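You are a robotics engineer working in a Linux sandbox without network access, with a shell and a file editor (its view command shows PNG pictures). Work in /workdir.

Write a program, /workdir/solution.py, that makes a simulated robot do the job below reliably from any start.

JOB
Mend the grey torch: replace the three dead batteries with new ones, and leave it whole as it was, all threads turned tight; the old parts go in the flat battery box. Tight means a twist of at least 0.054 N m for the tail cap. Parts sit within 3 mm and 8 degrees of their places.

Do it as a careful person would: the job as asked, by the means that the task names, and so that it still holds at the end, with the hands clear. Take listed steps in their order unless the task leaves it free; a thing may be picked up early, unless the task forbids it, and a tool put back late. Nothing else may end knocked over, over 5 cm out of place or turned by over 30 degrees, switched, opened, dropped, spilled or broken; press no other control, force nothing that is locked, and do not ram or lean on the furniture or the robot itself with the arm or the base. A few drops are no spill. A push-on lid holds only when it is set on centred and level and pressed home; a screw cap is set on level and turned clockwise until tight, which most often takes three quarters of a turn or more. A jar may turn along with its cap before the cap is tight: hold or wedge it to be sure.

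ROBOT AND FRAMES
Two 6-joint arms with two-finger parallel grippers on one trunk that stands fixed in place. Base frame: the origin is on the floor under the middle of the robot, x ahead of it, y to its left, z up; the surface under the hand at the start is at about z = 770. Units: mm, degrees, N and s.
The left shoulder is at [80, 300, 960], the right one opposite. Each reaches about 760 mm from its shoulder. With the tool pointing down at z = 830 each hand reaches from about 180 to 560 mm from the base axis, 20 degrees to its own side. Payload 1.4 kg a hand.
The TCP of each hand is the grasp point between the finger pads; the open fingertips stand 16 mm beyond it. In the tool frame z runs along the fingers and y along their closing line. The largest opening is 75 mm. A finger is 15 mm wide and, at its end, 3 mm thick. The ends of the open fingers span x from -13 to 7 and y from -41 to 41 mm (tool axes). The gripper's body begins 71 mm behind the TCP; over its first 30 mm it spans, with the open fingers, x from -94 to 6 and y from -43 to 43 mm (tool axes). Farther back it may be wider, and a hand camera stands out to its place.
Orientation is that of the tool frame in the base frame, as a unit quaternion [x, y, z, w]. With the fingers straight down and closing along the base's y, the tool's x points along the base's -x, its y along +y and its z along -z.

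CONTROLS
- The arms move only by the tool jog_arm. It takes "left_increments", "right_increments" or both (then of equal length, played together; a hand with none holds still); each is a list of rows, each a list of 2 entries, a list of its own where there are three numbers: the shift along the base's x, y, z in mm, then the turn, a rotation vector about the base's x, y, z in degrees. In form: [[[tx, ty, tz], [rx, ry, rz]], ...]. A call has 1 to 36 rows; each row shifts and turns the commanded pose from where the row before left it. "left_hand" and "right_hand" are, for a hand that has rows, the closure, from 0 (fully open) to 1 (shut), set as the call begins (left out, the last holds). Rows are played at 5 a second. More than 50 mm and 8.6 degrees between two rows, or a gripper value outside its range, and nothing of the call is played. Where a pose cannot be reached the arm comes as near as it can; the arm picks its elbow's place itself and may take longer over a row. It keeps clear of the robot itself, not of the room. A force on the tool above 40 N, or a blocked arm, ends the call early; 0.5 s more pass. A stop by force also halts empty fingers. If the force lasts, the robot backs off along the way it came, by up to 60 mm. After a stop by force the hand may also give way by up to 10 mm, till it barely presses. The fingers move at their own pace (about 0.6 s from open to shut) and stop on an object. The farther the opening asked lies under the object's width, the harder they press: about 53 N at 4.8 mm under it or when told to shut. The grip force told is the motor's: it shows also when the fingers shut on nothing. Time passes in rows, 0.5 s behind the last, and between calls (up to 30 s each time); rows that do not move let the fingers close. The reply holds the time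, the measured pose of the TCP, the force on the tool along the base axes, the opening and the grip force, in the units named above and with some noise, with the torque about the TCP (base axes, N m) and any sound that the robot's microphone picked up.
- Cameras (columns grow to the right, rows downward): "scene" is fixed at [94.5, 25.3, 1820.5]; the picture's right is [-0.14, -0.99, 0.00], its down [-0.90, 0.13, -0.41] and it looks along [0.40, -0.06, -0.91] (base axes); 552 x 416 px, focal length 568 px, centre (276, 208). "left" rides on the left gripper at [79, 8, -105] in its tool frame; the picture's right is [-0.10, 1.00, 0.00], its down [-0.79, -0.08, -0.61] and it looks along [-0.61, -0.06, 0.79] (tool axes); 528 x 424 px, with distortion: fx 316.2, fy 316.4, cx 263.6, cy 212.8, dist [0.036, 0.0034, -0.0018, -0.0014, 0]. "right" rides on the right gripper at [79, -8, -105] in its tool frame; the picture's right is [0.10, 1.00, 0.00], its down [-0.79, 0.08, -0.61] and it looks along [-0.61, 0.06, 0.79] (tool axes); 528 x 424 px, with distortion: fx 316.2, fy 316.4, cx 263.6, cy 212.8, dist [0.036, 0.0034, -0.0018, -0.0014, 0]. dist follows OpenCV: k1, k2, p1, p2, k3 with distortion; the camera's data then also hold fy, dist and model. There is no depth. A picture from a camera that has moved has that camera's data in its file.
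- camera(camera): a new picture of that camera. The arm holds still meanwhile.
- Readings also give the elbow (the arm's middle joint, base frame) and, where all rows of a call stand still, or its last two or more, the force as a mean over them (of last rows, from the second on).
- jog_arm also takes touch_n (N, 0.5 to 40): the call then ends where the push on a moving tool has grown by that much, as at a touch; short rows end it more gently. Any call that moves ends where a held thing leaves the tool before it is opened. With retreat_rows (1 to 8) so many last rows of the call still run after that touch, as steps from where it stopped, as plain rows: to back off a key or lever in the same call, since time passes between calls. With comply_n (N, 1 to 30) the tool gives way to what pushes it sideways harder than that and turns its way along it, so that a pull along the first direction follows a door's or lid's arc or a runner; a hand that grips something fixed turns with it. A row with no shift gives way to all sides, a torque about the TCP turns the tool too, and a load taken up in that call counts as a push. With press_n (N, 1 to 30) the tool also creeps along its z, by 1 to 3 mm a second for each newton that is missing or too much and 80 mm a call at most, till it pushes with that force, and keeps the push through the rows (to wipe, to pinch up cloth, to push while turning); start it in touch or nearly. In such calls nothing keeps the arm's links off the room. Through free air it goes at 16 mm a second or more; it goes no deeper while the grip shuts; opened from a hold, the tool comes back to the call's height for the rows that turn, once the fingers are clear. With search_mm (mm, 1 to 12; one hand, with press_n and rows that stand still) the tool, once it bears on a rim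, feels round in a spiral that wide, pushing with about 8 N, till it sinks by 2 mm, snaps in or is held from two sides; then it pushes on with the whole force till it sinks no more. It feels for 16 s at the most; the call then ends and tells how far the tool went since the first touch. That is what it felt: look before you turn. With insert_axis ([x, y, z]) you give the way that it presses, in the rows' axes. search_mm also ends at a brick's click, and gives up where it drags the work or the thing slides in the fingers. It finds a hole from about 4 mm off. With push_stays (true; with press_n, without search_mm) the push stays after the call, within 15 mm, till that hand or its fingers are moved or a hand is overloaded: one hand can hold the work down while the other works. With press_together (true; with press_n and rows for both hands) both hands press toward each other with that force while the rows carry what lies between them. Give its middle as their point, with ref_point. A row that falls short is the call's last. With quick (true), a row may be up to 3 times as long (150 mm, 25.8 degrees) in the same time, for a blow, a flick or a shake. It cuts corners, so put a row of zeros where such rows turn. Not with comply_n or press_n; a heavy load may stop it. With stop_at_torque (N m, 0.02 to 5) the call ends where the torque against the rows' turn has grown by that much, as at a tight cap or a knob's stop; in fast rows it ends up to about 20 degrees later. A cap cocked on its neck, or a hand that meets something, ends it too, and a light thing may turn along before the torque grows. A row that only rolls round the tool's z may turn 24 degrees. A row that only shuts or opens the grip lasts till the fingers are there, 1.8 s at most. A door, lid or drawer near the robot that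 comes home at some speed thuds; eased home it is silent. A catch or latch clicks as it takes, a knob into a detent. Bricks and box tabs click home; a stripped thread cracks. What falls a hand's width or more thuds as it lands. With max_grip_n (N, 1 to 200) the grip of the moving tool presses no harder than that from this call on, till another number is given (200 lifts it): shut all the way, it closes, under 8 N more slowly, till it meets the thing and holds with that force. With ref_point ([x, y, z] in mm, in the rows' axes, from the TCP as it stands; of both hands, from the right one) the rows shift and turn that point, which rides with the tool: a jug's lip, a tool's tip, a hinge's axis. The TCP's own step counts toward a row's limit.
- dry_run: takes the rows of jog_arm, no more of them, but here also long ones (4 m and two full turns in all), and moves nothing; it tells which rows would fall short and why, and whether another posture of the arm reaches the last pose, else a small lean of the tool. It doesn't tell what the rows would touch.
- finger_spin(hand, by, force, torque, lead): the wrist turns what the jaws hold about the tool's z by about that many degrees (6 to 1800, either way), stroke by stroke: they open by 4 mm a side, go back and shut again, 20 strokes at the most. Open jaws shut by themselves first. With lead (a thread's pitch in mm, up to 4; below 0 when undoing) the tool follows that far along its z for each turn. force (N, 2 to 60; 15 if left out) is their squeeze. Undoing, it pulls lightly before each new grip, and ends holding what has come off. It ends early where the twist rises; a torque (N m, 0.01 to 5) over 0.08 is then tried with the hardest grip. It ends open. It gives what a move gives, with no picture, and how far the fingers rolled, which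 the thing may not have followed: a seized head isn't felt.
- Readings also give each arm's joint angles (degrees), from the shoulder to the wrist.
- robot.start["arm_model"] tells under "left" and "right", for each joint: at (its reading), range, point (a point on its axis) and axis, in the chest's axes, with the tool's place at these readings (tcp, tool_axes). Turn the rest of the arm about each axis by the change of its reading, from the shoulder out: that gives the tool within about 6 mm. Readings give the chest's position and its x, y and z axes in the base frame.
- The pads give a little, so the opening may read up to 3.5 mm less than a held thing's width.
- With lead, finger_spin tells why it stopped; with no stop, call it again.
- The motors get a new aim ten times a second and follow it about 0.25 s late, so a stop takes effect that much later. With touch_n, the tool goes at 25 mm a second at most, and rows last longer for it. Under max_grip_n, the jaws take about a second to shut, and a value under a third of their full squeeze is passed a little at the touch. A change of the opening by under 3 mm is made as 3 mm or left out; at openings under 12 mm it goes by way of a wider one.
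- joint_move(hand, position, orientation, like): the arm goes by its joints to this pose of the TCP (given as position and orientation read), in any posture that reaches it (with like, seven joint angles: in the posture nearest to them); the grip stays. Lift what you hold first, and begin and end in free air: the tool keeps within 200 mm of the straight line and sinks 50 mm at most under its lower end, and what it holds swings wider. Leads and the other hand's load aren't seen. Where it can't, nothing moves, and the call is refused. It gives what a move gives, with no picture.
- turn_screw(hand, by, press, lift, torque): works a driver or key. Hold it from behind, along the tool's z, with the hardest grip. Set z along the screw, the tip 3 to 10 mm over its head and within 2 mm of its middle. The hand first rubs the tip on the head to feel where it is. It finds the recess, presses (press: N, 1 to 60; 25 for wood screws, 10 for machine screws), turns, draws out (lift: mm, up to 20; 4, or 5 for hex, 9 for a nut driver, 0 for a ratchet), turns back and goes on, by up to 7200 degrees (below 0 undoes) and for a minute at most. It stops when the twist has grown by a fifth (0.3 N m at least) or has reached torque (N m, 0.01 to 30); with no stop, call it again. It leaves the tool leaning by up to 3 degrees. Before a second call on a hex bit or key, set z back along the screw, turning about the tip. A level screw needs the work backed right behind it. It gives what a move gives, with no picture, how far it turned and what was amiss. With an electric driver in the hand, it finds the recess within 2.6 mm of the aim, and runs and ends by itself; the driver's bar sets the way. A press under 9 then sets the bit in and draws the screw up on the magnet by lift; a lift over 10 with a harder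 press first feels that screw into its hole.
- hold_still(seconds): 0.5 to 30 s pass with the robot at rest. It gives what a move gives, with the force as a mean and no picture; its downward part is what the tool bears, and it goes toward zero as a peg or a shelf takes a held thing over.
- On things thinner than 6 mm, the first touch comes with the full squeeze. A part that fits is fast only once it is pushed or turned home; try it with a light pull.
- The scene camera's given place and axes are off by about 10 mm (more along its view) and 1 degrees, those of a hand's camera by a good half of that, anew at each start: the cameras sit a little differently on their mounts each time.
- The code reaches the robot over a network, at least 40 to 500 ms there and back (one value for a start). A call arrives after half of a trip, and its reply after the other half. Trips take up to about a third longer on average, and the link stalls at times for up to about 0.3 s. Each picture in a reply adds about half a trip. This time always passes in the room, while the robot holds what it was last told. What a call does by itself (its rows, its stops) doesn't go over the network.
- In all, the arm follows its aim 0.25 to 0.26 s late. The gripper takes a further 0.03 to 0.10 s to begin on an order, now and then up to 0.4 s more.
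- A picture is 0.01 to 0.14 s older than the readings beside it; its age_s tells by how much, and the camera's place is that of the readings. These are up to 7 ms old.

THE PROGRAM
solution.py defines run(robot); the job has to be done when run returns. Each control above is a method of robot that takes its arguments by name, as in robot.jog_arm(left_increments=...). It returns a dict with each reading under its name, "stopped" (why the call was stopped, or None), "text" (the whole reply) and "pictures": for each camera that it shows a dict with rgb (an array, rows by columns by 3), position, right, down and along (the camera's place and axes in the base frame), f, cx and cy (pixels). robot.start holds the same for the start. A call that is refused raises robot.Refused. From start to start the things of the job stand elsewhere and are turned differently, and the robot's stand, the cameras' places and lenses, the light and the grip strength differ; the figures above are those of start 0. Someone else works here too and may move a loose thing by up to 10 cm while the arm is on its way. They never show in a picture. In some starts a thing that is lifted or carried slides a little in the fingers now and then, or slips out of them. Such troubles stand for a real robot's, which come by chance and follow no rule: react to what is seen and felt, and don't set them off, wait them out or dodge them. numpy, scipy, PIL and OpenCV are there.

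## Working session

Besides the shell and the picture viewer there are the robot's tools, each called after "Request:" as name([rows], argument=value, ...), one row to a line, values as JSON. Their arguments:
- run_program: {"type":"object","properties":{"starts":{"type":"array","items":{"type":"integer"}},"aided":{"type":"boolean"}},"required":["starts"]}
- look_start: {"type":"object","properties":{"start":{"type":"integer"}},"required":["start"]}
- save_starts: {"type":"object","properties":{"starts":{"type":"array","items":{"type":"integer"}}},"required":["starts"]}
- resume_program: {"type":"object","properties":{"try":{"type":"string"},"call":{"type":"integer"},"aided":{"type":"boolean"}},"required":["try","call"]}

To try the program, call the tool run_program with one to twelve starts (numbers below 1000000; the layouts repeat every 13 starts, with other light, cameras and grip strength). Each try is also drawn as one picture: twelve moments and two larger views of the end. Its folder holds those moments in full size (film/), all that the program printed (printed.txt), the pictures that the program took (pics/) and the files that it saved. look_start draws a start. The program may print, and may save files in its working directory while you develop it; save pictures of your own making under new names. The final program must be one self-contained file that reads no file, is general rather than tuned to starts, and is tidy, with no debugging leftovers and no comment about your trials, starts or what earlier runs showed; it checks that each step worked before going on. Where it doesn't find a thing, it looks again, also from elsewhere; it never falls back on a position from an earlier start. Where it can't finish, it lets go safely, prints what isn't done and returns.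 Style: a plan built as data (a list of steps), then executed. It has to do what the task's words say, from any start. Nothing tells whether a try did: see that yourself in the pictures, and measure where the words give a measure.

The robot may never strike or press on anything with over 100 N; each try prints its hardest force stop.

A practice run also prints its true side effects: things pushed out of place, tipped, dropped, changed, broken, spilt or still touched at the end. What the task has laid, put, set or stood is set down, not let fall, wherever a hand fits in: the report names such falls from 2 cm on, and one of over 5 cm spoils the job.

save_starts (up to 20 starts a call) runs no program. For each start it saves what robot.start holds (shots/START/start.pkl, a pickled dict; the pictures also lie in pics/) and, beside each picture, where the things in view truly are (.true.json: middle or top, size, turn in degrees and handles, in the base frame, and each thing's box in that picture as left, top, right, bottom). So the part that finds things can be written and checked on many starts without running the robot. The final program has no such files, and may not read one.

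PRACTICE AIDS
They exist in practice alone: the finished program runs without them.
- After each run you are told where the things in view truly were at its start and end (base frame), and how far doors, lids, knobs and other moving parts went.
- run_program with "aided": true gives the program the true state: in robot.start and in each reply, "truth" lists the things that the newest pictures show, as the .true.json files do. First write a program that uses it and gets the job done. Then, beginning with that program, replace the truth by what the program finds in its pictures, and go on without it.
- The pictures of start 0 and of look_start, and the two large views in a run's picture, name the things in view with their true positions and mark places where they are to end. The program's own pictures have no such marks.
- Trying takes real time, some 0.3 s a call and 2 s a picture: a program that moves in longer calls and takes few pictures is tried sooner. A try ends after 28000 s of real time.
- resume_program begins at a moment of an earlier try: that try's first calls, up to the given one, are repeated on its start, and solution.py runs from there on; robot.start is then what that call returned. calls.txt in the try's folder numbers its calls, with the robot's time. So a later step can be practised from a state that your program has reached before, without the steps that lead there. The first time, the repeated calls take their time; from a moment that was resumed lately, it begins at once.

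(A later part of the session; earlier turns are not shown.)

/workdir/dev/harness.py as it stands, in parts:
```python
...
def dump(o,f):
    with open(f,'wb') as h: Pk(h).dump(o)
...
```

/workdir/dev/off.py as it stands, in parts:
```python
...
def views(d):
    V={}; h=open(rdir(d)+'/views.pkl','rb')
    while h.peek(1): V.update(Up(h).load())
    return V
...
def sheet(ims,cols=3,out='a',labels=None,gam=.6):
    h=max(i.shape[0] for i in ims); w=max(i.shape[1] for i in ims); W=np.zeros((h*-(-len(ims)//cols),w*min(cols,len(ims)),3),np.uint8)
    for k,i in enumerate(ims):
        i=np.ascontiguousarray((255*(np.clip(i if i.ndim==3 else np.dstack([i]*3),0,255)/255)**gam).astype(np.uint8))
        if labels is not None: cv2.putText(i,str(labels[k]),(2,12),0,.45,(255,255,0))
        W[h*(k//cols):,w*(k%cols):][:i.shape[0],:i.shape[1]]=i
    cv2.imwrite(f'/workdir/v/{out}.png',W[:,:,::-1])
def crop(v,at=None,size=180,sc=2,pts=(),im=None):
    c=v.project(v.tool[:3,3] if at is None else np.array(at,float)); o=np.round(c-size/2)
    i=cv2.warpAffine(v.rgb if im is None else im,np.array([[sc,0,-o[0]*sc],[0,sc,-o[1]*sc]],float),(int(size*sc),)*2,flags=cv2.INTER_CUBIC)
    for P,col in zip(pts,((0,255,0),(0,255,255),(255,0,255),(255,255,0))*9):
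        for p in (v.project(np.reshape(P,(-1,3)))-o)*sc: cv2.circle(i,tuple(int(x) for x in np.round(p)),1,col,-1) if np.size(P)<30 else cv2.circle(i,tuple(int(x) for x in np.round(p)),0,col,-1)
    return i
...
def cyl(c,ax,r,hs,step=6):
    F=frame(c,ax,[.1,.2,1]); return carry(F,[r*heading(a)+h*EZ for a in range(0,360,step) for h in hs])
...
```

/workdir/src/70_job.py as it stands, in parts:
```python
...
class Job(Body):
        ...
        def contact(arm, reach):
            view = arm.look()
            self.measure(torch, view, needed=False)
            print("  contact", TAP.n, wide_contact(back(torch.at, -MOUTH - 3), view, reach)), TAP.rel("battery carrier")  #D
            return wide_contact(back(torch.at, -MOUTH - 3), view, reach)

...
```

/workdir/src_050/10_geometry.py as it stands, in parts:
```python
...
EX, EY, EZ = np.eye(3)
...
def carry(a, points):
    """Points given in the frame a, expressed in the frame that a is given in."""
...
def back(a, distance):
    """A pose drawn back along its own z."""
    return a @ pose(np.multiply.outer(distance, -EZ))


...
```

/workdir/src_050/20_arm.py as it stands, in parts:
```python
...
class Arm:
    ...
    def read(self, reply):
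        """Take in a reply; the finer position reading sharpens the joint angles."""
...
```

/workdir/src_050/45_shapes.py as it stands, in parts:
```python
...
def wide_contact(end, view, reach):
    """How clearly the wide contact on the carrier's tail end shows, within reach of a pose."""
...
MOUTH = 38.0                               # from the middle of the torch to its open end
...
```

Request:
run_program(starts=[65,66,67,69,70,71,72,73,76,77], aided=true)

```text
start 65: the program ran to its end; ended at 2254 s after 1336 calls; force stops 0; side effects: cell old was pushed out of place; cell old was pushed out of place; cell old was pushed out of place; picture: runs/050_start65/film.png
truly, at the start (base frame, mm): torch middle [439.0, -51.0, 822.0], turned -120.0 degrees; new white battery middle [485.0, 164.0, 798.0], turned 160.0 degrees; new white battery middle [493.0, 120.0, 798.0], turned 160.0 degrees; new white battery middle [501.0, 76.0, 798.0], turned 160.0 degrees; tail cap middle [439.0, -51.0, 867.0], turned -120.0 degrees; flat battery box top [659.0, -355.0, 773.0], turned -75.0 degrees; drive gear middle [410.0, -305.0, 792.0], turned -90.0 degrees; storage cell middle [425.0, -253.0, 789.0], turned -90.0 degrees; middle gear middle [410.0, -370.0, 786.0], turned -90.0 degrees; storage cell middle [505.0, -253.0, 789.0], turned -90.0 degrees; small gear middle [515.0, -305.0, 788.0], turned -90.0 degrees; dynamo middle [515.0, -370.0, 791.0], turned -90.0 degrees; upper case middle [405.0, -505.0, 792.0], turned -90.0 degrees; battery stand middle [511.0, 123.0, 781.0], turned -80.0 degrees; assembly board middle [455.0, -505.0, 779.0], turned -90.0 degrees; lower case middle [515.0, -505.0, 796.0], turned -90.0 degrees
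truly, at the end (base frame, mm): torch middle [438.0, -52.0, 822.0], turned -110.0 degrees; tail cap middle [438.0, -52.0, 868.0], turned -60.0 degrees; dead battery middle [643.0, -394.0, 779.0], turned 5.0 degrees; dead battery middle [674.0, -370.0, 779.0], turned -78.0 degrees; flat battery box top [645.0, -356.0, 773.0], turned -80.0 degrees; drive gear middle [410.0, -305.0, 792.0], turned -90.0 degrees; middle gear middle [410.0, -370.0, 786.0], turned -90.0 degrees; storage cell middle [425.0, -253.0, 789.0], turned -90.0 degrees; upper case middle [405.0, -505.0, 792.0], turned -90.0 degrees; storage cell middle [505.0, -253.0, 789.0], turned -90.0 degrees; small gear middle [515.0, -305.0, 788.0], turned -90.0 degrees; dynamo middle [515.0, -370.0, 791.0], turned -90.0 degrees; assembly board middle [455.0, -505.0, 779.0], turned -90.0 degrees; grey torch button middle [438.0, -52.0, 875.0], slid to -0.0 (shut 0.0, open 2.0); lower case middle [515.0, -505.0, 796.0], turned -90.0 degrees; battery stand middle [511.0, 124.0, 781.0], turned -80.0 degrees
truly, parts that move: grey torch zoom head slides from 0 (shut) to 14 (open) mm: 0 at the start, 0 to 0.6 on the way, 0.5 at the end; grey torch button slides from 0 (shut) to 2 (open) mm: -0 at the start, -0 to -0 on the way, -0 at the end; grey torch carrier third contact spring slides from 0 (shut) to 3 (open) mm: 1.2 at the start, -0 to 2.2 on the way, 1.5 at the end; grey torch carrier first contact spring slides from 0 (shut) to 3 (open) mm: 1.4 at the start, -0 to 2.3 on the way, 1.1 at the end; grey torch carrier second contact spring slides from 0 (shut) to 3 (open) mm: 1.5 at the start, -0 to 2.2 on the way, 1.5 at the end; test key slides from 0 (shut) to 2 (open) mm: -0 at the start, -0 to -0 on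 the way, -0 at the end; tester contact spring slides from 0 (shut) to 3 (open) mm: -0 at the start, -0 to -0 on the way, -0 at the end

start 66: the program ran to its end; ended at 1832 s after 1157 calls; force stops 0; side effects: none; picture: runs/050_start66/film.png
truly, at the start (base frame, mm): torch middle [342.0, 147.0, 822.0], turned -41.0 degrees; new white battery middle [408.0, 299.0, 798.0], turned 150.0 degrees; new white battery middle [409.0, 254.0, 798.0], turned 150.0 degrees; new white battery middle [410.0, 209.0, 798.0], turned 150.0 degrees; tail cap middle [342.0, 147.0, 867.0], turned -41.0 degrees; lower case middle [415.0, -355.0, 796.0], turned -90.0 degrees; battery stand middle [427.0, 254.0, 781.0], turned -89.0 degrees; assembly board middle [355.0, -355.0, 779.0], turned -90.0 degrees; dynamo middle [415.0, -220.0, 791.0], turned -90.0 degrees; upper case middle [305.0, -355.0, 792.0], turned -90.0 degrees; middle gear middle [310.0, -220.0, 786.0], turned -90.0 degrees; untested alkaline battery middle [539.0, -317.0, 779.0], turned 157.0 degrees; test battery box middle [542.0, -330.0, 791.0], turned -95.0 degrees; small gear middle [415.0, -155.0, 788.0], turned -90.0 degrees; untested alkaline battery middle [550.0, -295.0, 779.0], turned -3.0 degrees; untested alkaline battery middle [542.0, -356.0, 779.0], turned 17.0 degrees
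truly, at the end (base frame, mm): torch middle [344.0, 148.0, 822.0], turned -32.0 degrees; tail cap middle [344.0, 148.0, 867.0], turned 172.0 degrees; dead battery middle [564.0, -230.0, 779.0], turned 22.0 degrees; dead battery middle [587.0, -204.0, 779.0], turned -62.0 degrees; flat battery box top [555.0, -197.0, 773.0], turned -68.0 degrees; upper case middle [305.0, -355.0, 792.0], turned -90.0 degrees; assembly board middle [355.0, -355.0, 779.0], turned -90.0 degrees; grey torch button middle [344.0, 148.0, 875.0], slid to -0.0 (shut 0.0, open 2.0); middle gear middle [310.0, -220.0, 786.0], turned -90.0 degrees; lower case middle [415.0, -355.0, 796.0], turned -90.0 degrees; dynamo middle [415.0, -220.0, 791.0], turned -90.0 degrees; battery stand middle [428.0, 253.0, 781.0], turned -89.0 degrees; drive gear middle [310.0, -155.0, 792.0], turned -90.0 degrees; grey torch zoom head middle [344.0, 148.0, 786.0], slid to 0.4 (shut 0.0, open 14.0); lamp board middle [415.0, -490.0, 794.0], turned -90.0 degrees; small gear middle [415.0, -155.0, 788.0], turned -90.0 degrees
truly, parts that move: grey torch zoom head slides from 0 (shut) to 14 (open) mm: 0 at the start, 0 to 0.4 on the way, 0.4 at the end; grey torch button slides from 0 (shut) to 2 (open) mm: -0 at the start, -0 to -0 on the way, -0 at the end; grey torch carrier third contact spring slides from 0 (shut) to 3 (open) mm: 1.1 at the start, -0 to 1.8 on the way, 1.2 at the end; grey torch carrier first contact spring slides from 0 (shut) to 3 (open) mm: 1.2 at the start, -0 to 1.8 on the way, 1.2 at the end; grey torch carrier second contact spring slides from 0 (shut) to 3 (open) mm: 1.4 at the start, -0 to 2.2 on the way, 1.5 at the end; tester contact spring slides from 0 (shut) to 3 (open) mm: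 -0 at the start, -0 to -0 on the way, -0 at the end; test key slides from 0 (shut) to 2 (open) mm: -0 at the start, -0 to -0 on the way, -0 at the end

start 67: the program ran to its end; ended at 1885 s after 1233 calls; force stops 0; side effects: none; picture: runs/050_start67/film.png
truly, at the start (base frame, mm): torch middle [351.0, 87.0, 822.0], turned -59.0 degrees; new white battery middle [325.0, 300.0, 798.0], turned 153.0 degrees; new white battery middle [328.0, 255.0, 798.0], turned 153.0 degrees; new white battery middle [330.0, 210.0, 798.0], turned 153.0 degrees; tail cap middle [351.0, 87.0, 867.0], turned -59.0 degrees; lower case middle [365.0, -355.0, 796.0], turned -90.0 degrees; battery stand middle [346.0, 256.0, 781.0], turned -87.0 degrees; dynamo middle [365.0, -220.0, 791.0], turned -90.0 degrees; untested alkaline battery middle [489.0, -317.0, 779.0], turned 157.0 degrees; test battery box middle [492.0, -330.0, 791.0], turned -95.0 degrees; untested alkaline battery middle [500.0, -295.0, 779.0], turned -3.0 degrees; untested alkaline battery middle [492.0, -356.0, 779.0], turned 17.0 degrees; assembly board middle [305.0, -355.0, 779.0], turned -90.0 degrees; upper case middle [255.0, -355.0, 792.0], turned -90.0 degrees; small gear middle [365.0, -155.0, 788.0], turned -90.0 degrees; flat battery box middle [498.0, -178.0, 791.0], turned -59.0 degrees
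truly, at the end (base frame, mm): torch middle [352.0, 89.0, 822.0], turned 22.0 degrees; tail cap middle [352.0, 89.0, 867.0], turned -115.0 degrees; dead battery middle [525.0, -185.0, 779.0], turned 119.0 degrees; dead battery middle [508.0, -212.0, 779.0], turned -153.0 degrees; upper case middle [255.0, -355.0, 792.0], turned -90.0 degrees; assembly board middle [305.0, -355.0, 779.0], turned -90.0 degrees; lower case middle [365.0, -355.0, 796.0], turned -90.0 degrees; battery stand middle [352.0, 255.0, 781.0], turned -88.0 degrees; middle gear middle [260.0, -220.0, 786.0], turned -90.0 degrees; dynamo middle [365.0, -220.0, 791.0], turned -90.0 degrees; drive gear middle [260.0, -155.0, 792.0], turned -90.0 degrees; small gear middle [365.0, -155.0, 788.0], turned -90.0 degrees; grey torch button middle [352.0, 89.0, 875.0], slid to -0.0 (shut 0.0, open 2.0); lamp board middle [365.0, -490.0, 794.0], turned -90.0 degrees; test battery box middle [492.0, -330.0, 791.0], turned -95.0 degrees; untested alkaline battery middle [489.0, -317.0, 779.0], turned 157.0 degrees
truly, parts that move: grey torch button slides from 0 (shut) to 2 (open) mm: -0 at the start, -0 to -0 on the way, -0 at the end; grey torch zoom head slides from 0 (shut) to 14 (open) mm: 0 at the start, 0 to 0.4 on the way, 0.4 at the end; test key slides from 0 (shut) to 2 (open) mm: -0 at the start, -0 to -0 on the way, -0 at the end; grey torch carrier second contact spring slides from 0 (shut) to 3 (open) mm: 1.2 at the start, -0 to 2.2 on the way, 1.2 at the end; grey torch carrier third contact spring slides from 0 (shut) to 3 (open) mm: 1.5 at the start, -0 to 2.2 on the way, 1.2 at the end; grey torch carrier first contact spring slides from 0 (shut) to 3 (open) mm: 1.5 at the start, -0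 to 2 on the way, 1.2 at the end; tester contact spring slides from 0 (shut) to 3 (open) mm: -0 at the start, -0 to -0 on the way, -0 at the end

start 69: the program ran to its end; ended at 1969 s after 1195 calls; force stops 0; side effects: none; picture: runs/050_start69/film.png
truly, at the start (base frame, mm): torch middle [440.0, -116.0, 822.0], turned -138.0 degrees; new white battery middle [399.0, 213.0, 798.0], turned 160.0 degrees; new white battery middle [407.0, 169.0, 798.0], turned 160.0 degrees; new white battery middle [415.0, 125.0, 798.0], turned 160.0 degrees; tail cap middle [440.0, -116.0, 867.0], turned -138.0 degrees; flat battery box top [533.0, -304.0, 773.0], turned -76.0 degrees; dynamo middle [415.0, -320.0, 791.0], turned -90.0 degrees; small gear middle [415.0, -255.0, 788.0], turned -90.0 degrees; storage cell middle [405.0, -203.0, 789.0], turned -90.0 degrees; middle gear middle [310.0, -320.0, 786.0], turned -90.0 degrees; drive gear middle [310.0, -255.0, 792.0], turned -90.0 degrees; storage cell middle [325.0, -203.0, 789.0], turned -90.0 degrees; flat alkaline battery middle [533.0, -304.0, 800.0], turned -126.0 degrees; flat alkaline battery middle [533.0, -304.0, 789.0], turned 77.0 degrees; battery stand middle [425.0, 172.0, 781.0], turned -80.0 degrees; flat battery box middle [533.0, -304.0, 791.0], turned -76.0 degrees
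truly, at the end (base frame, mm): torch middle [437.0, -118.0, 822.0], turned -153.0 degrees; tail cap middle [437.0, -118.0, 867.0], turned 16.0 degrees; dead battery middle [524.0, -281.0, 779.0], turned -152.0 degrees; dead battery middle [566.0, -317.0, 779.0], turned 104.0 degrees; dead battery middle [534.0, -337.0, 779.0], turned -162.0 degrees; flat battery box top [533.0, -304.0, 773.0], turned -76.0 degrees; middle gear middle [310.0, -320.0, 786.0], turned -90.0 degrees; drive gear middle [310.0, -255.0, 792.0], turned -90.0 degrees; upper case middle [305.0, -455.0, 792.0], turned -90.0 degrees; dynamo middle [415.0, -320.0, 791.0], turned -90.0 degrees; storage cell middle [325.0, -203.0, 789.0], turned -90.0 degrees; small gear middle [415.0, -255.0, 788.0], turned -90.0 degrees; assembly board middle [355.0, -455.0, 779.0], turned -90.0 degrees; storage cell middle [405.0, -203.0, 789.0], turned -90.0 degrees; lower case middle [415.0, -455.0, 796.0], turned -90.0 degrees; battery stand middle [425.0, 173.0, 781.0], turned -80.0 degrees
truly, parts that move: grey torch button slides from 0 (shut) to 2 (open) mm: -0 at the start, -0 to -0 on the way, -0 at the end; grey torch zoom head slides from 0 (shut) to 14 (open) mm: 0 at the start, 0 to 0.5 on the way, 0 at the end; grey torch carrier first contact spring slides from 0 (shut) to 3 (open) mm: 1.2 at the start, -0 to 2.1 on the way, 1.2 at the end; grey torch carrier second contact spring slides from 0 (shut) to 3 (open) mm: 1.5 at the start, -0 to 2.1 on the way, 1.2 at the end; grey torch carrier third contact spring slides from 0 (shut) to 3 (open) mm: 1.2 at the start, -0 to 2 on the way, 1.2 at the end; test key slides from 0 (shut) to 2 (open) mm: -0 at the start, -0 to -0 on the way, -0 at the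 end

start 70: the program ran to its end; ended at 1672 s after 1122 calls; force stops 0; side effects: none; picture: runs/050_start70/film.png
truly, at the start (base frame, mm): torch middle [366.0, 173.0, 822.0], turned -62.0 degrees; new white battery middle [423.0, 131.0, 798.0], turned 154.0 degrees; new white battery middle [426.0, 86.0, 798.0], turned 154.0 degrees; new white battery middle [429.0, 41.0, 798.0], turned 154.0 degrees; tail cap middle [366.0, 173.0, 867.0], turned -62.0 degrees; flat battery box top [597.0, -340.0, 773.0], turned -89.0 degrees; drive gear middle [360.0, -305.0, 792.0], turned -90.0 degrees; storage cell middle [375.0, -253.0, 789.0], turned -90.0 degrees; small gear middle [465.0, -305.0, 788.0], turned -90.0 degrees; storage cell middle [455.0, -253.0, 789.0], turned -90.0 degrees; middle gear middle [360.0, -370.0, 786.0], turned -90.0 degrees; dynamo middle [465.0, -370.0, 791.0], turned -90.0 degrees; grey torch zoom head middle [366.0, 173.0, 786.0], slid to 0.0 (shut 0.0, open 14.0); flat alkaline battery middle [598.0, -340.0, 800.0], turned -139.0 degrees; upper case middle [355.0, -505.0, 792.0], turned -90.0 degrees; flat alkaline battery middle [598.0, -340.0, 789.0], turned 64.0 degrees
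truly, at the end (base frame, mm): battery carrier middle [402.0, -159.0, 784.0], turned -90.0 degrees; torch middle [417.0, -159.0, 785.0], turned -99.0 degrees; tail cap middle [389.0, 423.0, 779.0], turned 77.0 degrees; dead battery middle [477.0, -43.0, 775.0], turned -149.0 degrees; dead battery middle [385.0, -90.0, 775.0], turned -180.0 degrees; dead battery middle [392.0, -34.0, 775.0], turned -180.0 degrees; flat battery box top [597.0, -340.0, 773.0], turned -89.0 degrees; flat alkaline battery middle [598.0, -340.0, 800.0], turned -139.0 degrees; flat alkaline battery middle [598.0, -340.0, 789.0], turned 64.0 degrees; flat battery box middle [597.0, -340.0, 791.0], turned -89.0 degrees; small gear middle [465.0, -305.0, 788.0], turned -90.0 degrees; dynamo middle [465.0, -370.0, 791.0], turned -90.0 degrees; storage cell middle [455.0, -253.0, 789.0], turned -90.0 degrees; tester contact spring middle [708.0, -344.0, 799.0], slid to -0.0 (shut 0.0, open 3.0); untested alkaline battery middle [600.0, -445.0, 779.0], turned -3.0 degrees; untested alkaline battery middle [589.0, -467.0, 779.0], turned 157.0 degrees
truly, parts that move: grey torch zoom head slides from 0 (shut) to 14 (open) mm: 0 at the start, 0 to 0.2 on the way, 0.2 at the end; grey torch button slides from 0 (shut) to 2 (open) mm: -0 at the start, -0 to -0 on the way, -0 at the end; grey torch carrier third contact spring slides from 0 (shut) to 3 (open) mm: 1.2 at the start, -0 to 1.9 on the way, 1.2 at the end; grey torch carrier second contact spring slides from 0 (shut) to 3 (open) mm: 1.5 at the start, -0 to 2 on the way, 1.5 at the end; grey torch carrier first contact spring slides from 0 (shut) to 3 (open) mm: 1.2 at the start, -0 to 2.1 on the way, 1.2 at the end; tester contact spring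 slides from 0 (shut) to 3 (open) mm: -0 at the start, -0 to -0 on the way, -0 at the end

start 71: the program ran to its end; ended at 572 s after 250 calls; force stops 0; side effects: torch is still touched; picture: runs/050_start71/film.png
truly, at the start (base frame, mm): torch middle [454.0, -13.0, 822.0], turned -92.0 degrees; new white battery middle [399.0, 288.0, 798.0], turned 151.0 degrees; new white battery middle [400.0, 243.0, 798.0], turned 151.0 degrees; new white battery middle [401.0, 198.0, 798.0], turned 151.0 degrees; tail cap middle [454.0, -13.0, 867.0], turned -92.0 degrees; lower case middle [415.0, -355.0, 796.0], turned -90.0 degrees; battery stand middle [418.0, 243.0, 781.0], turned -89.0 degrees; dynamo middle [415.0, -220.0, 791.0], turned -90.0 degrees; assembly board middle [355.0, -355.0, 779.0], turned -90.0 degrees; upper case middle [305.0, -355.0, 792.0], turned -90.0 degrees; middle gear middle [310.0, -220.0, 786.0], turned -90.0 degrees; small gear middle [415.0, -155.0, 788.0], turned -90.0 degrees; untested alkaline battery middle [539.0, -317.0, 779.0], turned 157.0 degrees; test battery box middle [542.0, -330.0, 791.0], turned -95.0 degrees; untested alkaline battery middle [550.0, -295.0, 779.0], turned -3.0 degrees; untested alkaline battery middle [542.0, -356.0, 779.0], turned 17.0 degrees
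truly, at the end (base frame, mm): battery carrier middle [400.0, 85.0, 1037.0], turned -98.0 degrees; torch middle [414.0, 89.0, 1039.0], turned -76.0 degrees; new white battery middle [399.0, 288.0, 798.0], turned 151.0 degrees; new white battery middle [400.0, 243.0, 798.0], turned 151.0 degrees; new white battery middle [401.0, 198.0, 798.0], turned 151.0 degrees; tail cap middle [344.0, 416.0, 779.0], turned 85.0 degrees; grey torch zoom head middle [449.0, 98.0, 1040.0], slid to 0.1 (shut 0.0, open 14.0); grey torch button middle [344.0, 416.0, 787.0], slid to -0.0 (shut 0.0, open 2.0); battery stand middle [418.0, 243.0, 781.0], turned -89.0 degrees; torch leaflet middle [598.0, 168.0, 903.0], turned -94.0 degrees; storage cell middle [405.0, -103.0, 789.0], turned -90.0 degrees; storage cell middle [325.0, -103.0, 789.0], turned -90.0 degrees; small gear middle [415.0, -155.0, 788.0], turned -90.0 degrees; drive gear middle [310.0, -155.0, 792.0], turned -90.0 degrees; dynamo middle [415.0, -220.0, 791.0], turned -90.0 degrees; flat alkaline battery middle [573.0, -182.0, 800.0], turned -152.0 degrees
truly, parts that move: grey torch button slides from 0 (shut) to 2 (open) mm: -0 at the start, -0 to -0 on the way, -0 at the end; grey torch zoom head slides from 0 (shut) to 14 (open) mm: 0 at the start, 0 to 0.1 on the way, 0.1 at the end

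start 72: the program ran to its end; ended at 705 s after 389 calls; force stops 0; side effects: torch carrier is still touched; tc dead is still touched; tc dead is still touched; picture: runs/050_start72/film.png
truly, at the start (base frame, mm): torch middle [357.0, 90.0, 822.0], turned -37.0 degrees; new white battery middle [373.0, 336.0, 798.0], turned 141.0 degrees; new white battery middle [366.0, 291.0, 798.0], turned 141.0 degrees; new white battery middle [360.0, 247.0, 798.0], turned 141.0 degrees; tail cap middle [357.0, 90.0, 867.0], turned -37.0 degrees; lower case middle [365.0, -305.0, 796.0], turned -90.0 degrees; battery stand middle [384.0, 289.0, 781.0], turned -98.0 degrees; test battery box middle [492.0, -280.0, 791.0], turned -95.0 degrees; assembly board middle [305.0, -305.0, 779.0], turned -90.0 degrees; untested alkaline battery middle [492.0, -306.0, 779.0], turned 17.0 degrees; untested alkaline battery middle [489.0, -267.0, 779.0], turned 157.0 degrees; untested alkaline battery middle [500.0, -245.0, 779.0], turned -3.0 degrees; lamp board middle [365.0, -440.0, 794.0], turned -90.0 degrees; dynamo middle [365.0, -170.0, 791.0], turned -90.0 degrees; rechargeable battery box middle [525.0, -416.0, 791.0], turned -104.0 degrees; torch leaflet middle [573.0, 182.0, 903.0], turned -92.0 degrees
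truly, at the end (base frame, mm): battery carrier middle [368.0, 33.0, 939.0], turned -177.0 degrees; torch middle [289.0, 103.0, 786.0], turned -96.0 degrees; new white battery middle [373.0, 336.0, 798.0], turned 141.0 degrees; new white battery middle [366.0, 291.0, 798.0], turned 141.0 degrees; new white battery middle [360.0, 247.0, 798.0], turned 141.0 degrees; dead battery middle [362.0, 34.0, 943.0], turned 74.0 degrees; dead battery middle [374.0, 31.0, 942.0], turned 74.0 degrees; flat battery box top [520.0, -107.0, 773.0], turned -76.0 degrees; grey torch carrier first contact spring middle [356.0, 16.0, 928.0], slid to 1.2 (shut 0.0, open 3.0); grey torch carrier third contact spring middle [369.0, 12.0, 928.0], slid to 1.5 (shut 0.0, open 3.0); storage cell middle [275.0, -53.0, 789.0], turned -90.0 degrees; grey torch zoom head middle [252.0, 107.0, 786.0], slid to 0.1 (shut 0.0, open 14.0); small gear middle [365.0, -105.0, 788.0], turned -90.0 degrees; drive gear middle [260.0, -105.0, 792.0], turned -90.0 degrees; dynamo middle [365.0, -170.0, 791.0], turned -90.0 degrees; flat alkaline battery middle [520.0, -107.0, 800.0], turned -126.0 degrees
truly, parts that move: grey torch button slides from 0 (shut) to 2 (open) mm: -0 at the start, -0 to -0 on the way, -0 at the end; grey torch zoom head slides from 0 (shut) to 14 (open) mm: 0 at the start, 0 to 0.1 on the way, 0.1 at the end; grey torch carrier first contact spring slides from 0 (shut) to 3 (open) mm: 1.2 at the start, 1.2 to 1.2 on the way, 1.2 at the end; grey torch carrier second contact spring slides from 0 (shut) to 3 (open) mm: 1.5 at the start, 1.5 to 1.8 on the way, 1.5 at the end; grey torch carrier third contact spring slides from 0 (shut) to 3 (open) mm: 1.5 at the start, 1.5 to 1.5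 on the way, 1.5 at the end

start 73: the program ran to its end; ended at 1991 s after 1164 calls; force stops 0; side effects: none; picture: runs/050_start73/film.png
truly, at the start (base frame, mm): torch middle [289.0, 167.0, 822.0], turned -109.0 degrees; new white battery middle [367.0, 214.0, 798.0], turned 139.0 degrees; new white battery middle [358.0, 169.0, 798.0], turned 139.0 degrees; new white battery middle [350.0, 125.0, 798.0], turned 139.0 degrees; tail cap middle [289.0, 167.0, 867.0], turned -109.0 degrees; flat battery box top [521.0, -308.0, 773.0], turned -81.0 degrees; dynamo middle [365.0, -320.0, 791.0], turned -90.0 degrees; small gear middle [365.0, -255.0, 788.0], turned -90.0 degrees; storage cell middle [355.0, -203.0, 789.0], turned -90.0 degrees; flat alkaline battery middle [522.0, -308.0, 800.0], turned -131.0 degrees; flat alkaline battery middle [522.0, -308.0, 789.0], turned 72.0 degrees; flat battery box middle [521.0, -308.0, 791.0], turned -81.0 degrees; flat zinc carbon battery middle [521.0, -308.0, 779.0], turned -111.0 degrees; middle gear middle [260.0, -320.0, 786.0], turned -90.0 degrees; untested alkaline battery middle [500.0, -395.0, 779.0], turned -3.0 degrees; battery stand middle [376.0, 166.0, 781.0], turned -100.0 degrees
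truly, at the end (base frame, mm): torch middle [289.0, 169.0, 822.0], turned -109.0 degrees; tail cap middle [289.0, 169.0, 867.0], turned 23.0 degrees; dead battery middle [517.0, -343.0, 779.0], turned -171.0 degrees; dead battery middle [552.0, -324.0, 779.0], turned -78.0 degrees; dead battery middle [513.0, -280.0, 779.0], turned -163.0 degrees; grey torch button middle [289.0, 169.0, 875.0], slid to -0.0 (shut 0.0, open 2.0); dynamo middle [365.0, -320.0, 791.0], turned -90.0 degrees; middle gear middle [260.0, -320.0, 786.0], turned -90.0 degrees; drive gear middle [260.0, -255.0, 792.0], turned -90.0 degrees; small gear middle [365.0, -255.0, 788.0], turned -90.0 degrees; storage cell middle [275.0, -203.0, 789.0], turned -90.0 degrees; storage cell middle [355.0, -203.0, 789.0], turned -90.0 degrees; upper case middle [255.0, -455.0, 792.0], turned -90.0 degrees; lower case middle [365.0, -455.0, 796.0], turned -90.0 degrees; assembly board middle [305.0, -455.0, 779.0], turned -90.0 degrees; grey torch zoom head middle [289.0, 169.0, 786.0], slid to 0.3 (shut 0.0, open 14.0)
truly, parts that move: grey torch button slides from 0 (shut) to 2 (open) mm: -0 at the start, -0 to -0 on the way, -0 at the end; grey torch zoom head slides from 0 (shut) to 14 (open) mm: 0 at the start, 0 to 0.3 on the way, 0.3 at the end; grey torch carrier third contact spring slides from 0 (shut) to 3 (open) mm: 1.2 at the start, -0 to 2.3 on the way, 1.2 at the end; grey torch carrier second contact spring slides from 0 (shut) to 3 (open) mm: 1.5 at the start, -0 to 2 on the way, 1.5 at the end; grey torch carrier first contact spring slides from 0 (shut) to 3 (open) mm: 1.2 at the start, -0 to 2.2 on the way, 1.2 at the end; test key slides from 0 (shut) to 2 (open) mm: -0 at the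 start, -0 to -0 on the way, -0 at the end; tester contact spring slides from 0 (shut) to 3 (open) mm: -0 at the start, -0 to -0 on the way, -0 at the end

start 76: the program ran to its end; ended at 1480 s after 1021 calls; force stops 0; side effects: torch is still touched; picture: runs/050_start76/film.png
truly, at the start (base frame, mm): torch middle [263.0, 151.0, 822.0], turned -61.0 degrees; new white battery middle [371.0, 320.0, 798.0], turned 150.0 degrees; new white battery middle [372.0, 275.0, 798.0], turned 150.0 degrees; new white battery middle [372.0, 230.0, 798.0], turned 150.0 degrees; tail cap middle [263.0, 151.0, 867.0], turned -61.0 degrees; flat battery box top [505.0, -161.0, 773.0], turned -85.0 degrees; lower case middle [365.0, -305.0, 796.0], turned -90.0 degrees; battery stand middle [390.0, 275.0, 781.0], turned -90.0 degrees; test battery box middle [492.0, -280.0, 791.0], turned -95.0 degrees; untested alkaline battery middle [492.0, -306.0, 779.0], turned 17.0 degrees; assembly board middle [305.0, -305.0, 779.0], turned -90.0 degrees; untested alkaline battery middle [489.0, -267.0, 779.0], turned 157.0 degrees; untested alkaline battery middle [500.0, -245.0, 779.0], turned -3.0 degrees; lamp board middle [365.0, -440.0, 794.0], turned -90.0 degrees; upper case middle [255.0, -305.0, 792.0], turned -90.0 degrees; dynamo middle [365.0, -170.0, 791.0], turned -90.0 degrees
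truly, at the end (base frame, mm): battery carrier middle [468.0, -65.0, 883.0], turned -145.0 degrees; torch middle [470.0, -75.0, 871.0], turned -61.0 degrees; new white battery middle [473.0, -65.0, 886.0], turned 102.0 degrees; dead battery middle [285.0, 111.0, 775.0], turned 148.0 degrees; dead battery middle [301.0, 181.0, 775.0], turned -124.0 degrees; dead battery middle [366.0, 147.0, 775.0], turned 179.0 degrees; flat battery box top [505.0, -161.0, 773.0], turned -85.0 degrees; grey torch carrier first contact spring middle [459.0, -54.0, 902.0], slid to 1.1 (shut 0.0, open 3.0); grey torch zoom head middle [475.0, -99.0, 844.0], slid to 0.2 (shut 0.0, open 14.0); flat alkaline battery middle [505.0, -161.0, 789.0], turned 67.0 degrees; flat battery box middle [505.0, -161.0, 791.0], turned -85.0 degrees; flat zinc carbon battery middle [505.0, -161.0, 779.0], turned -116.0 degrees; storage cell middle [355.0, -53.0, 789.0], turned -90.0 degrees; small gear middle [365.0, -105.0, 788.0], turned -90.0 degrees; storage cell middle [275.0, -53.0, 789.0], turned -90.0 degrees; dynamo middle [365.0, -170.0, 791.0], turned -90.0 degrees
truly, parts that move: grey torch button slides from 0 (shut) to 2 (open) mm: -0 at the start, -0 to -0 on the way, -0 at the end; grey torch zoom head slides from 0 (shut) to 14 (open) mm: 0 at the start, 0 to 0.2 on the way, 0.2 at the end; tester contact spring slides from 0 (shut) to 3 (open) mm: -0 at the start, -0 to -0 on the way, -0 at the end; grey torch carrier third contact spring slides from 0 (shut) to 3 (open) mm: 1.2 at the start, -0 to 2.2 on the way, 1.5 at the end; grey torch carrier first contact spring slides from 0 (shut) to 3 (open) mm: 1.2 at the start, -0 to 2.2 on the way, 1.1 at the end; grey torch carrier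 second contact spring slides from 0 (shut) to 3 (open) mm: 1.5 at the start, -0 to 2.3 on the way, 1.5 at the end

start 77: the program ran to its end; ended at 1814 s after 1231 calls; force stops 0; side effects: none; picture: runs/050_start77/film.png
truly, at the start (base frame, mm): torch middle [395.0, -94.0, 822.0], turned -40.0 degrees; new white battery middle [349.0, 178.0, 798.0], turned 145.0 degrees; new white battery middle [346.0, 133.0, 798.0], turned 145.0 degrees; new white battery middle [342.0, 88.0, 798.0], turned 145.0 degrees; tail cap middle [395.0, -94.0, 867.0], turned -40.0 degrees; flat battery box top [514.0, -301.0, 773.0], turned -74.0 degrees; dynamo middle [365.0, -320.0, 791.0], turned -90.0 degrees; small gear middle [365.0, -255.0, 788.0], turned -90.0 degrees; storage cell middle [355.0, -203.0, 789.0], turned -90.0 degrees; flat alkaline battery middle [515.0, -302.0, 800.0], turned -124.0 degrees; flat alkaline battery middle [514.0, -301.0, 789.0], turned 79.0 degrees; flat battery box middle [514.0, -301.0, 791.0], turned -74.0 degrees; flat zinc carbon battery middle [514.0, -301.0, 779.0], turned -105.0 degrees; middle gear middle [260.0, -320.0, 786.0], turned -90.0 degrees; drive gear middle [260.0, -255.0, 792.0], turned -90.0 degrees; untested alkaline battery middle [500.0, -395.0, 779.0], turned -3.0 degrees
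truly, at the end (base frame, mm): torch middle [396.0, -95.0, 822.0], turned 59.0 degrees; tail cap middle [396.0, -95.0, 867.0], turned -103.0 degrees; dead battery middle [500.0, -272.0, 779.0], turned 33.0 degrees; dead battery middle [533.0, -318.0, 779.0], turned 102.0 degrees; dead battery middle [516.0, -335.0, 785.0], turned 17.0 degrees; flat battery box top [514.0, -302.0, 773.0], turned -74.0 degrees; middle gear middle [260.0, -320.0, 786.0], turned -90.0 degrees; drive gear middle [260.0, -255.0, 792.0], turned -90.0 degrees; dynamo middle [365.0, -320.0, 791.0], turned -90.0 degrees; storage cell middle [275.0, -203.0, 789.0], turned -90.0 degrees; small gear middle [365.0, -255.0, 788.0], turned -90.0 degrees; upper case middle [255.0, -455.0, 792.0], turned -90.0 degrees; storage cell middle [355.0, -203.0, 789.0], turned -90.0 degrees; assembly board middle [305.0, -455.0, 779.0], turned -90.0 degrees; lower case middle [365.0, -455.0, 796.0], turned -90.0 degrees; battery stand middle [362.0, 133.0, 781.0], turned -95.0 degrees
truly, parts that move: grey torch button slides from 0 (shut) to 2 (open) mm: -0 at the start, -0 to -0 on the way, -0 at the end; grey torch zoom head slides from 0 (shut) to 14 (open) mm: 0 at the start, 0 to 0.4 on the way, 0.4 at the end; grey torch carrier first contact spring slides from 0 (shut) to 3 (open) mm: 1.1 at the start, -0 to 2.2 on the way, 1.2 at the end; grey torch carrier third contact spring slides from 0 (shut) to 3 (open) mm: 1.2 at the start, -0 to 2.1 on the way, 1.2 at the end; grey torch carrier second contact spring slides from 0 (shut) to 3 (open) mm: 1.5 at the start, -0 to 2.1 on the way, 1.2 at the end; test key slides from 0 (shut) to 2 (open) mm: -0 at the start, -0 to -0 on the way, -0 at the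 end; tester contact spring slides from 0 (shut) to 3 (open) mm: -0 at the start, -0 to -0 on the way, -0 at the end
```

```bash
cd /workdir; for r in 65 66 67 69 70 71 72 73 76 77; do echo == $r; grep -B1 TROUBLE runs/050_start$r/log.txt | grep -v '^--' | paste - - | sed "s/'carry_out', //; s/'//g; s/  TROUBLE//" | cut -c1-210; done
```

```text
== 65
put in new cell 1: a new cell does not go into its slot	 446 [put_in_cell, seat_cell]
box dead cell 1: the dead cell is not where it should be	 1194 [box_cell, hold, pick, close_in, measure]
box dead cell 3: the right hand cannot reach that far	 1310 [box_cell, go, line, solve]
== 66
== 67
put the carrier back: the carrier is not where it should be	 936 [put_carrier_back, find, find]
== 69
fetch new cell 3: the new cell is not where it should be	 733 [fetch_cell, pick, close_in, measure]
== 70
put in new cell 1: the left hand got no proper hold of the new cell	 387 [put_in_cell, seat_cell, hold, pick, grip]
put the carrier back: the carrier has fallen beside the torch	 1019 [put_carrier_back]
put the carrier back: the carrier is not where it should be	 1043 [put_carrier_back, insert_carrier, hold, bring_near, pick, close_in, measure]
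put the carrier back: there is no room or reach to pick up the carrier	 1076 [put_carrier_back, insert_carrier, hold, pick, choose_grip, choose]
put the carrier back: there is no room or reach to pick up the carrier	 1081 [put_carrier_back, insert_carrier, hold, pick, choose_grip, choose]
put the carrier back: there is no room or reach to pick up the carrier	 1086 [put_carrier_back, insert_carrier, hold, pick, choose_grip, choose]
put the carrier back: the carrier is not where it should be	 1094 [put_carrier_back, insert_carrier, hold, bring_near, pick, close_in, measure]
put the carrier back: the carrier is not where it should be	 1108 [put_carrier_back, insert_carrier, hold, bring_near, pick, close_in, measure]
put the carrier back: the carrier is not where it should be	 1122 [put_carrier_back, insert_carrier, hold, bring_near, pick, close_in, measure]
== 71
unscrew the tail cap: the left hand got no proper hold of the tail cap	 136 [unscrew_cap, strokes, grip]
take out the carrier: the right hand fell short	 222 [take_out_carrier, meet, travel, follow]
take out the carrier: the right hand finds no free way	 226 [take_out_carrier, meet, travel]
take out the carrier: the right hand finds no free way	 230 [take_out_carrier, meet, travel]
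take out the carrier: the right hand finds no free way	 234 [take_out_carrier, meet, travel]
take out the carrier: the right hand finds no free way	 238 [take_out_carrier, meet, travel]
take out the carrier: the right hand finds no free way	 242 [take_out_carrier, meet, travel]
take out the carrier: the right hand finds no free way	 246 [take_out_carrier, meet, travel]
take out the carrier: the right hand finds no free way	 250 [take_out_carrier, meet, travel]
== 72
pull out dead cell 1: the right hand got no proper hold of the carrier	 274 [pull_cell, present_slot, hold, hand_over, grip]
pull out dead cell 1: the carrier is not where it should be	 292 [pull_cell, present_slot, hold, hand_over, close_in, measure]
pull out dead cell 1: the right hand got no proper hold of the carrier	 318 [pull_cell, present_slot, hold, hand_over, grip]
pull out dead cell 1: the carrier is not where it should be	 330 [pull_cell, present_slot, hold, hand_over, close_in, measure]
pull out dead cell 1: the carrier is not where it should be	 348 [pull_cell, present_slot, hold, hand_over, close_in, measure]
pull out dead cell 1: the carrier is not where it should be	 361 [pull_cell, present_slot, hold, hand_over, close_in, measure]
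pull out dead cell 1: the carrier is not where it should be	 373 [pull_cell, present_slot, hold, hand_over, close_in, measure]
pull out dead cell 1: the carrier is not where it should be	 389 [pull_cell, present_slot, hold, hand_over, close_in, measure]
== 73
pull out dead cell 1: the right hand cannot reach that far	 259 [pull_cell, present_slot, hold, hand_over, close_in, travel, solve]
== 76
put in new cell 2: a new cell does not go into its slot	 622 [put_in_cell, seat_cell]
put the carrier back: the carrier has fallen beside the torch	 993 [put_carrier_back]
put the carrier back: there is no room or reach to pick up the carrier	 997 [put_carrier_back, insert_carrier, hold, pick, choose_grip, choose]
put the carrier back: there is no room or reach to pick up the carrier	 1001 [put_carrier_back, insert_carrier, hold, pick, choose_grip, choose]
put the carrier back: there is no room or reach to pick up the carrier	 1005 [put_carrier_back, insert_carrier, hold, pick, choose_grip, choose]
put the carrier back: there is no room or reach to pick up the carrier	 1009 [put_carrier_back, insert_carrier, hold, pick, choose_grip, choose]
put the carrier back: there is no room or reach to pick up the carrier	 1013 [put_carrier_back, insert_carrier, hold, pick, choose_grip, choose]
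put the carrier back: there is no room or reach to pick up the carrier	 1017 [put_carrier_back, insert_carrier, hold, pick, choose_grip, choose]
put the carrier back: there is no room or reach to pick up the carrier	 1021 [put_carrier_back, insert_carrier, hold, pick, choose_grip, choose]
== 77
```

```bash
cd /workdir; for r in 65 66 67 69 70 73 76 77; do echo == $r; grep -A1 -E "^  (sunk|contact)" runs/050_start$r/log.txt | grep -E "sunk|contact|T rel" | cut -c1-100 | paste - - | head -6; done; grep -B32 -m1 "TROUBLE 993" runs/050_start76/log.txt | cut -c1-200; grep -B14 -m1 "TROUBLE 1019" runs/050_start70/log.txt | cut -c1-200
```

```text
== 65
  sunk 1006 [ 12.   -1.8 -22. ]	    T rel battery carrier [ 1.5  0.9 46.1]
  contact 1010 4.5340786	    T rel battery carrier [-1.2  0.4 14.6]
  contact 1017 3.4424663	    T rel battery carrier [-0.5  0.5 14.6]
== 66
  sunk 854 [ 13.3   1.2 -28.9]	    T rel battery carrier [-0.5  1.5 40.4]
  contact 858 3.3936813	    T rel battery carrier [-1.2  0.6 14.3]
  contact 867 5.8098893	    T rel battery carrier [-1.6  0.7 13.9]
== 67
  sunk 890 [ 12.7   1.  -21.4]	    T rel battery carrier [-1.6 -1.4 46.1]
  contact 894 1.5819021	    T rel battery carrier [-0.6  0.3 15.4]
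  contact 901 0.9789548	    T rel battery carrier [-1.4  0.2 14.7]
  contact 941 3.459146	    T rel battery carrier [-0.6  0.3 14.4]
  contact 949 11.212361	    T rel battery carrier [-0.3  0.5 13.9]
== 69
  sunk 905 [ 13.    0.9 -22.6]	    T rel battery carrier [ 1.4  0.8 45.5]
  contact 909 5.604604	    T rel battery carrier [-1.4 -0.4 14.6]
== 70
  sunk 991 [  9.3   2.3 -24.8]	    T rel battery carrier [-1.6 -0.7 43.1]
  contact 995 2.9322145	    T rel battery carrier [-0.2  0.5 14.5]
  contact 1004 1.1966621	    T rel battery carrier [-1.5  0.8 14.5]
== 73
  sunk 872 [ 14.5   2.6 -18.6]	    T rel battery carrier [-2.5 -1.4 50.3]
  contact 876 4.2679133	    T rel battery carrier [-1.6  0.7 15.7]
  contact 883 9.176076	    T rel battery carrier [-1.   0.2 15.8]
== 76
  sunk 960 [ 13.4  -4.1 -19.3]	    T rel battery carrier [ 1.4  2.1 49.2]
  contact 964 1.3590627	    T rel battery carrier [-0.8  0.4 16. ]
  contact 972 2.018205	    T rel battery carrier [-0.1 -0.4 16.2]
== 77
  sunk 931 [ 16.8   2.  -22.9]	    T rel battery carrier [ 1.1  1.1 44.5]
  contact 935 5.3169155	    T rel battery carrier [-1.1  0.2 14.5]
  down 943 [ 6.5 -1.  -0.9]
  feel 945 0 4 [ 6.1 -0.8 -5.6  0.1 17.8  0.1] 6.0 4.0
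  feel 948 3 5 [ 11.2  -4.3 -15.7   0.2  17.4   0.5] 10.0 6.0
  feel 950 4 6 [ 12.1  -4.8 -17.7   0.3  17.1   0.2] 8.0 8.0
  feel 953 3 7 [ 13.6  -3.7 -18.4  -0.   11.6  -0.5] 4.0 8.0
  feel 956 2 7 [ 12.7  -3.4 -22.5  -0.5   6.2  -0.2] 4.0 7.0
  ran 958 2 7 [ 13.4  -3.5 -23.6]
  sunk 960 [ 13.4  -4.1 -19.3]
    T rel battery carrier [ 1.4  2.1 49.2]
  measure 964 r torch [ 0.2  1.9 -1.  -0.9 -3.3 -0.5] 0.62
  contact 964 1.3590627
    T rel battery carrier [-0.8  0.4 16. ]
  choose look into the torch [350.51  43.41 856.85 121.5   53.81   2.22 -42.42   0.84] 1.87
  measure 970 r torch [-0.4  0.6  0.8 -0.4 -0.8  0.4] 0.64
  measure 972 l torch [ 1.5  0.3 -0.1 -3.5 -1.8 -0.3] 0.58
  contact 972 2.018205
    T rel battery carrier [-0.1 -0.4 16.2]
  choose look [ -0.17  -0.36  51.14 310.  ] 0.26
  choose make way [447.41 -63.23 867.78 -17.24] 2.29
  choose look [  0.34  -0.21  59.35 310.  ] 0.23
  choose look [  0.24   0.33  17.36 310.  ] 0.19
  spot carrier [0.51, 0.51, 0.42, 0.42] [(array([454.,  -6., 781.]), 0.21), (array([454.,  -6., 782.]), 0.22), (array([484., -29., 779.]), 0.08), (array([480., -27., 783.]), 0.09)]
  choose look [ -0.09  -0.39  68.87 310.  ] 0.24
  choose look [  0.38  -0.12  74.25 310.  ] 0.24
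  choose look [  0.16   0.37  37.96 310.  ] 0.17
  spot carrier [0.52, 0.52, 0.49, 0.49] [(array([473., 266., 779.]), 0.3), (array([472., 266., 780.]), 0.29), (array([357., 151., 780.]), 0.11), (array([357., 151., 780.]), 0.1)]
  choose look [ -0.22  -0.33  37.18 313.55] 0.29
  choose look [  0.31  -0.26  72.54 310.  ] 0.22
  choose look [  0.27   0.29  15.4  311.32] 0.31
  choose make way [467.68 -71.94 882.07  -1.  ] 1.7
  spot carrier [0.54, 0.54, 0.53, 0.53] [(array([458.,  -3., 774.]), 0.31), (array([458.,  -3., 774.]), 0.31), (array([ 360., -123.,  781.]), 0.12), (array([ 356., -118.,  784.]), 0.1)]
put the carrier back: the carrier has fallen beside the torch
  TROUBLE 993 ['carry_out', 'put_carrier_back']
  measure 1004 l torch [-0.6 -1.7  1.2 -1.2 -1.  -0.7] 0.98
  contact 1004 1.1966621
    T rel battery carrier [-1.5  0.8 14.5]
  choose look [ -0.26  -0.3  -97.93 311.2 ] 0.46
  choose make way [ 438.83 -124.64  883.19  -11.46] 1.58
  choose look [   0.28   -0.29 -150.    310.  ] 0.18
  choose look [   0.31    0.26 -125.86  310.  ] 0.22
  choose make way [ 476.47 -166.45  884.     -6.4 ] 1.51
  spot carrier [0.41, 0.41, 0.38, 0.38] [(array([385., -89., 785.]), 0.06), (array([385., -89., 785.]), 0.06), (array([ 561., -123.,  782.]), 0.2), (array([ 561., -124.,  782.]), 0.2)]
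  choose look [ -0.08  -0.39 -85.77 310.  ] 0.35
  choose look [   0.38   -0.12 -106.87  310.  ] 0.2
  choose look [  0.15   0.37 -96.17 310.  ] 0.26
  spot carrier [0.35, 0.35, 0.35, 0.35] [(array([550., 125., 776.]), 0.18), (array([549., 124., 775.]), 0.16), (array([562., 458., 781.]), 0.36), (array([562., 458., 781.]), 0.34)]
put the carrier back: the carrier has fallen beside the torch
  TROUBLE 1019 ['carry_out', 'put_carrier_back']
```

```bash
cd /workdir; cat dev/off.py | head -60; cat fv.py
```

```text
# offline access to the solution's source
import glob,pickle,sys,time,os,json
exec(''.join(open(f).read() for f in sorted(glob.glob('/workdir/src/*.py'))))
np.set_printoptions(precision=2,suppress=True,linewidth=200)
def oldviews(d):
    log=pickle.load(open(f'/workdir/runs/{d}/log.pkl','rb')); st=log[0][2]; A={h:Arm(None,st,h) for h in('left','right')}; V=[]
    for n,kw,r in log:
        if 'left_position' in r:
            for a in A.values(): a.read(r)
        if n=='camera' and kw['camera']!='scene': V.append(View(r['pictures'][kw['camera']],A[kw['camera']]))
    return list(A.values()),V
exec(open('/workdir/dev/harness.py').read())
def rdir(d): return sorted(glob.glob('/workdir/runs/'+('*' if d=='last' else d+'*' if len(d)==3 else d)))[-1]
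def views(d):
    V={}; h=open(rdir(d)+'/views.pkl','rb')
    while h.peek(1): V.update(Up(h).load())
    return V
def state(d,n=None):
    d=rdir(d).split('/')[-1]
    fs=sorted(glob.glob(f'/workdir/runs/{d}/state_*.pkl'),key=lambda f:int(f.split('_')[-1][:-4])); return refresh(load(fs[-1] if n is None else f'/workdir/runs/{d}/state_{n}.pkl'))
def sheet(ims,cols=3,out='a',labels=None,gam=.6):
    h=max(i.shape[0] for i in ims); w=max(i.shape[1] for i in ims); W=np.zeros((h*-(-len(ims)//cols),w*min(cols,len(ims)),3),np.uint8)
    for k,i in enumerate(ims):
        i=np.ascontiguousarray((255*(np.clip(i if i.ndim==3 else np.dstack([i]*3),0,255)/255)**gam).astype(np.uint8))
        if labels is not None: cv2.putText(i,str(labels[k]),(2,12),0,.45,(255,255,0))
        W[h*(k//cols):,w*(k%cols):][:i.shape[0],:i.shape[1]]=i
    cv2.imwrite(f'/workdir/v/{out}.png',W[:,:,::-1])
def crop(v,at=None,size=180,sc=2,pts=(),im=None):
    c=v.project(v.tool[:3,3] if at is None else np.array(at,float)); o=np.round(c-size/2)
    i=cv2.warpAffine(v.rgb if im is None else im,np.array([[sc,0,-o[0]*sc],[0,sc,-o[1]*sc]],float),(int(size*sc),)*2,flags=cv2.INTER_CUBIC)
    for P,col in zip(pts,((0,255,0),(0,255,255),(255,0,255),(255,255,0))*9):
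        for p in (v.project(np.reshape(P,(-1,3)))-o)*sc: cv2.circle(i,tuple(int(x) for x in np.round(p)),1,col,-1) if np.size(P)<30 else cv2.circle(i,tuple(int(x) for x in np.round(p)),0,col,-1)
    return i
def plot(*ys,w=500,h=300,x=None,step=None):
    im=np.full((h,w,3),255,np.uint8); lo,hi=min(np.min(y) for y in ys),max(np.max(y) for y in ys)+1e-9
    Y=lambda y:h-8-(np.array(y)-lo)/(hi-lo)*(h-16); step=step or 10**np.round(np.log10((hi-lo)/5))
    for g in np.arange(np.ceil(lo/step),hi/step)*step: cv2.line(im,(0,int(Y(g))),(w,int(Y(g))),(215,)*3); cv2.putText(im,f'{g:.4g}',(0,int(Y(g))),0,.35,(0,0,0))
    for y,c in zip(ys,((255,0,0),(0,0,255),(0,150,0),(200,0,200),(0,170,170),(0,0,0))*9):
        X=np.arange(len(y)) if x is None else np.array(x); P=np.c_[(X-X.min())/np.ptp(X)*(w-40)+35,Y(y)]; cv2.polylines(im,[(P*16).astype(np.int32)],False,c,1,cv2.LINE_AA,4)
    return im
def cyl(c,ax,r,hs,step=6):
    F=frame(c,ax,[.1,.2,1]); return carry(F,[r*heading(a)+h*EZ for a in range(0,360,step) for h in hs])
def over(shape,T,v,size=140,sc=3.5): return crop(v,T[:3,3],size,sc,[Outline(shape,T,v,2).points])
#!/usr/bin/env python3
# fv.py run size scale cols n...   views with their fits -> v/a.png
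exec(open('/workdir/dev/off.py').read())
V=views(sys.argv[1]); size,sc,cols=int(sys.argv[2]),float(sys.argv[3]),int(sys.argv[4]); K=sorted(V); ns=[]
for a in sys.argv[5:] or [':']:
    if ':' in a: ns+=eval(f'K[{a}]')
    elif '..' in a: lo,hi=map(int,a.split('..')); ns+=[k for k in K if lo<=k<=hi]
    else: ns.append(int(a))
ims=[];L=[]
for n in ns:
    v=V[n]; F=getattr(v,'fits',[]); best={}
    for f in F:
        if f[3]>=best.get(id(f[0]),f)[3]: best[id(f[0])]=f
    F=list(best.values())
    ims.append(crop(v,F[-1][2][:3,3] if F else carry(v.tool,8*EZ),size,sc,[Outline(f[0],f[2],v,2).points for f in F])); L.append(f'{n}{v.side[0]} '+' '.join(f'{f[3]:.2f}' for f in F))
sheet(ims,cols,labels=L)
```

```bash
cd /workdir; cat > dev/t91.py <<'EOF'
exec(open('/workdir/dev/off.py').read())
out=[]
for d in sorted(glob.glob('runs/049_start*'))+sorted(glob.glob('runs/050_start*')):
    V=views(d.split('/')[1])
    for n,v in V.items():
        if v.tag.endswith('contact'):
            f=max(v.fits,key=lambda f:f[3]); out.append((d[5:8]+d[-2:],n,v,f[2],1))
    del V
dump(out,'dev/contact.pkl')
ims=[];L=[]
for r,n,v,T,_ in sorted(out,key=lambda o:o[2].side):
    ims.append(crop(v,carry(T,MOUTH*EZ),90,2,[cyl(carry(T,(MOUTH+3)*EZ),T[:3,2],8,[0],10)])); L.append(f'{r} {n}{v.side[0]} %.1f'%wide_contact(back(T,-MOUTH-3),v,9 if v.side=='left' else 3))
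sheet(ims,7,labels=L)
EOF
python3 dev/t91.py
```

```text
(no output)
```

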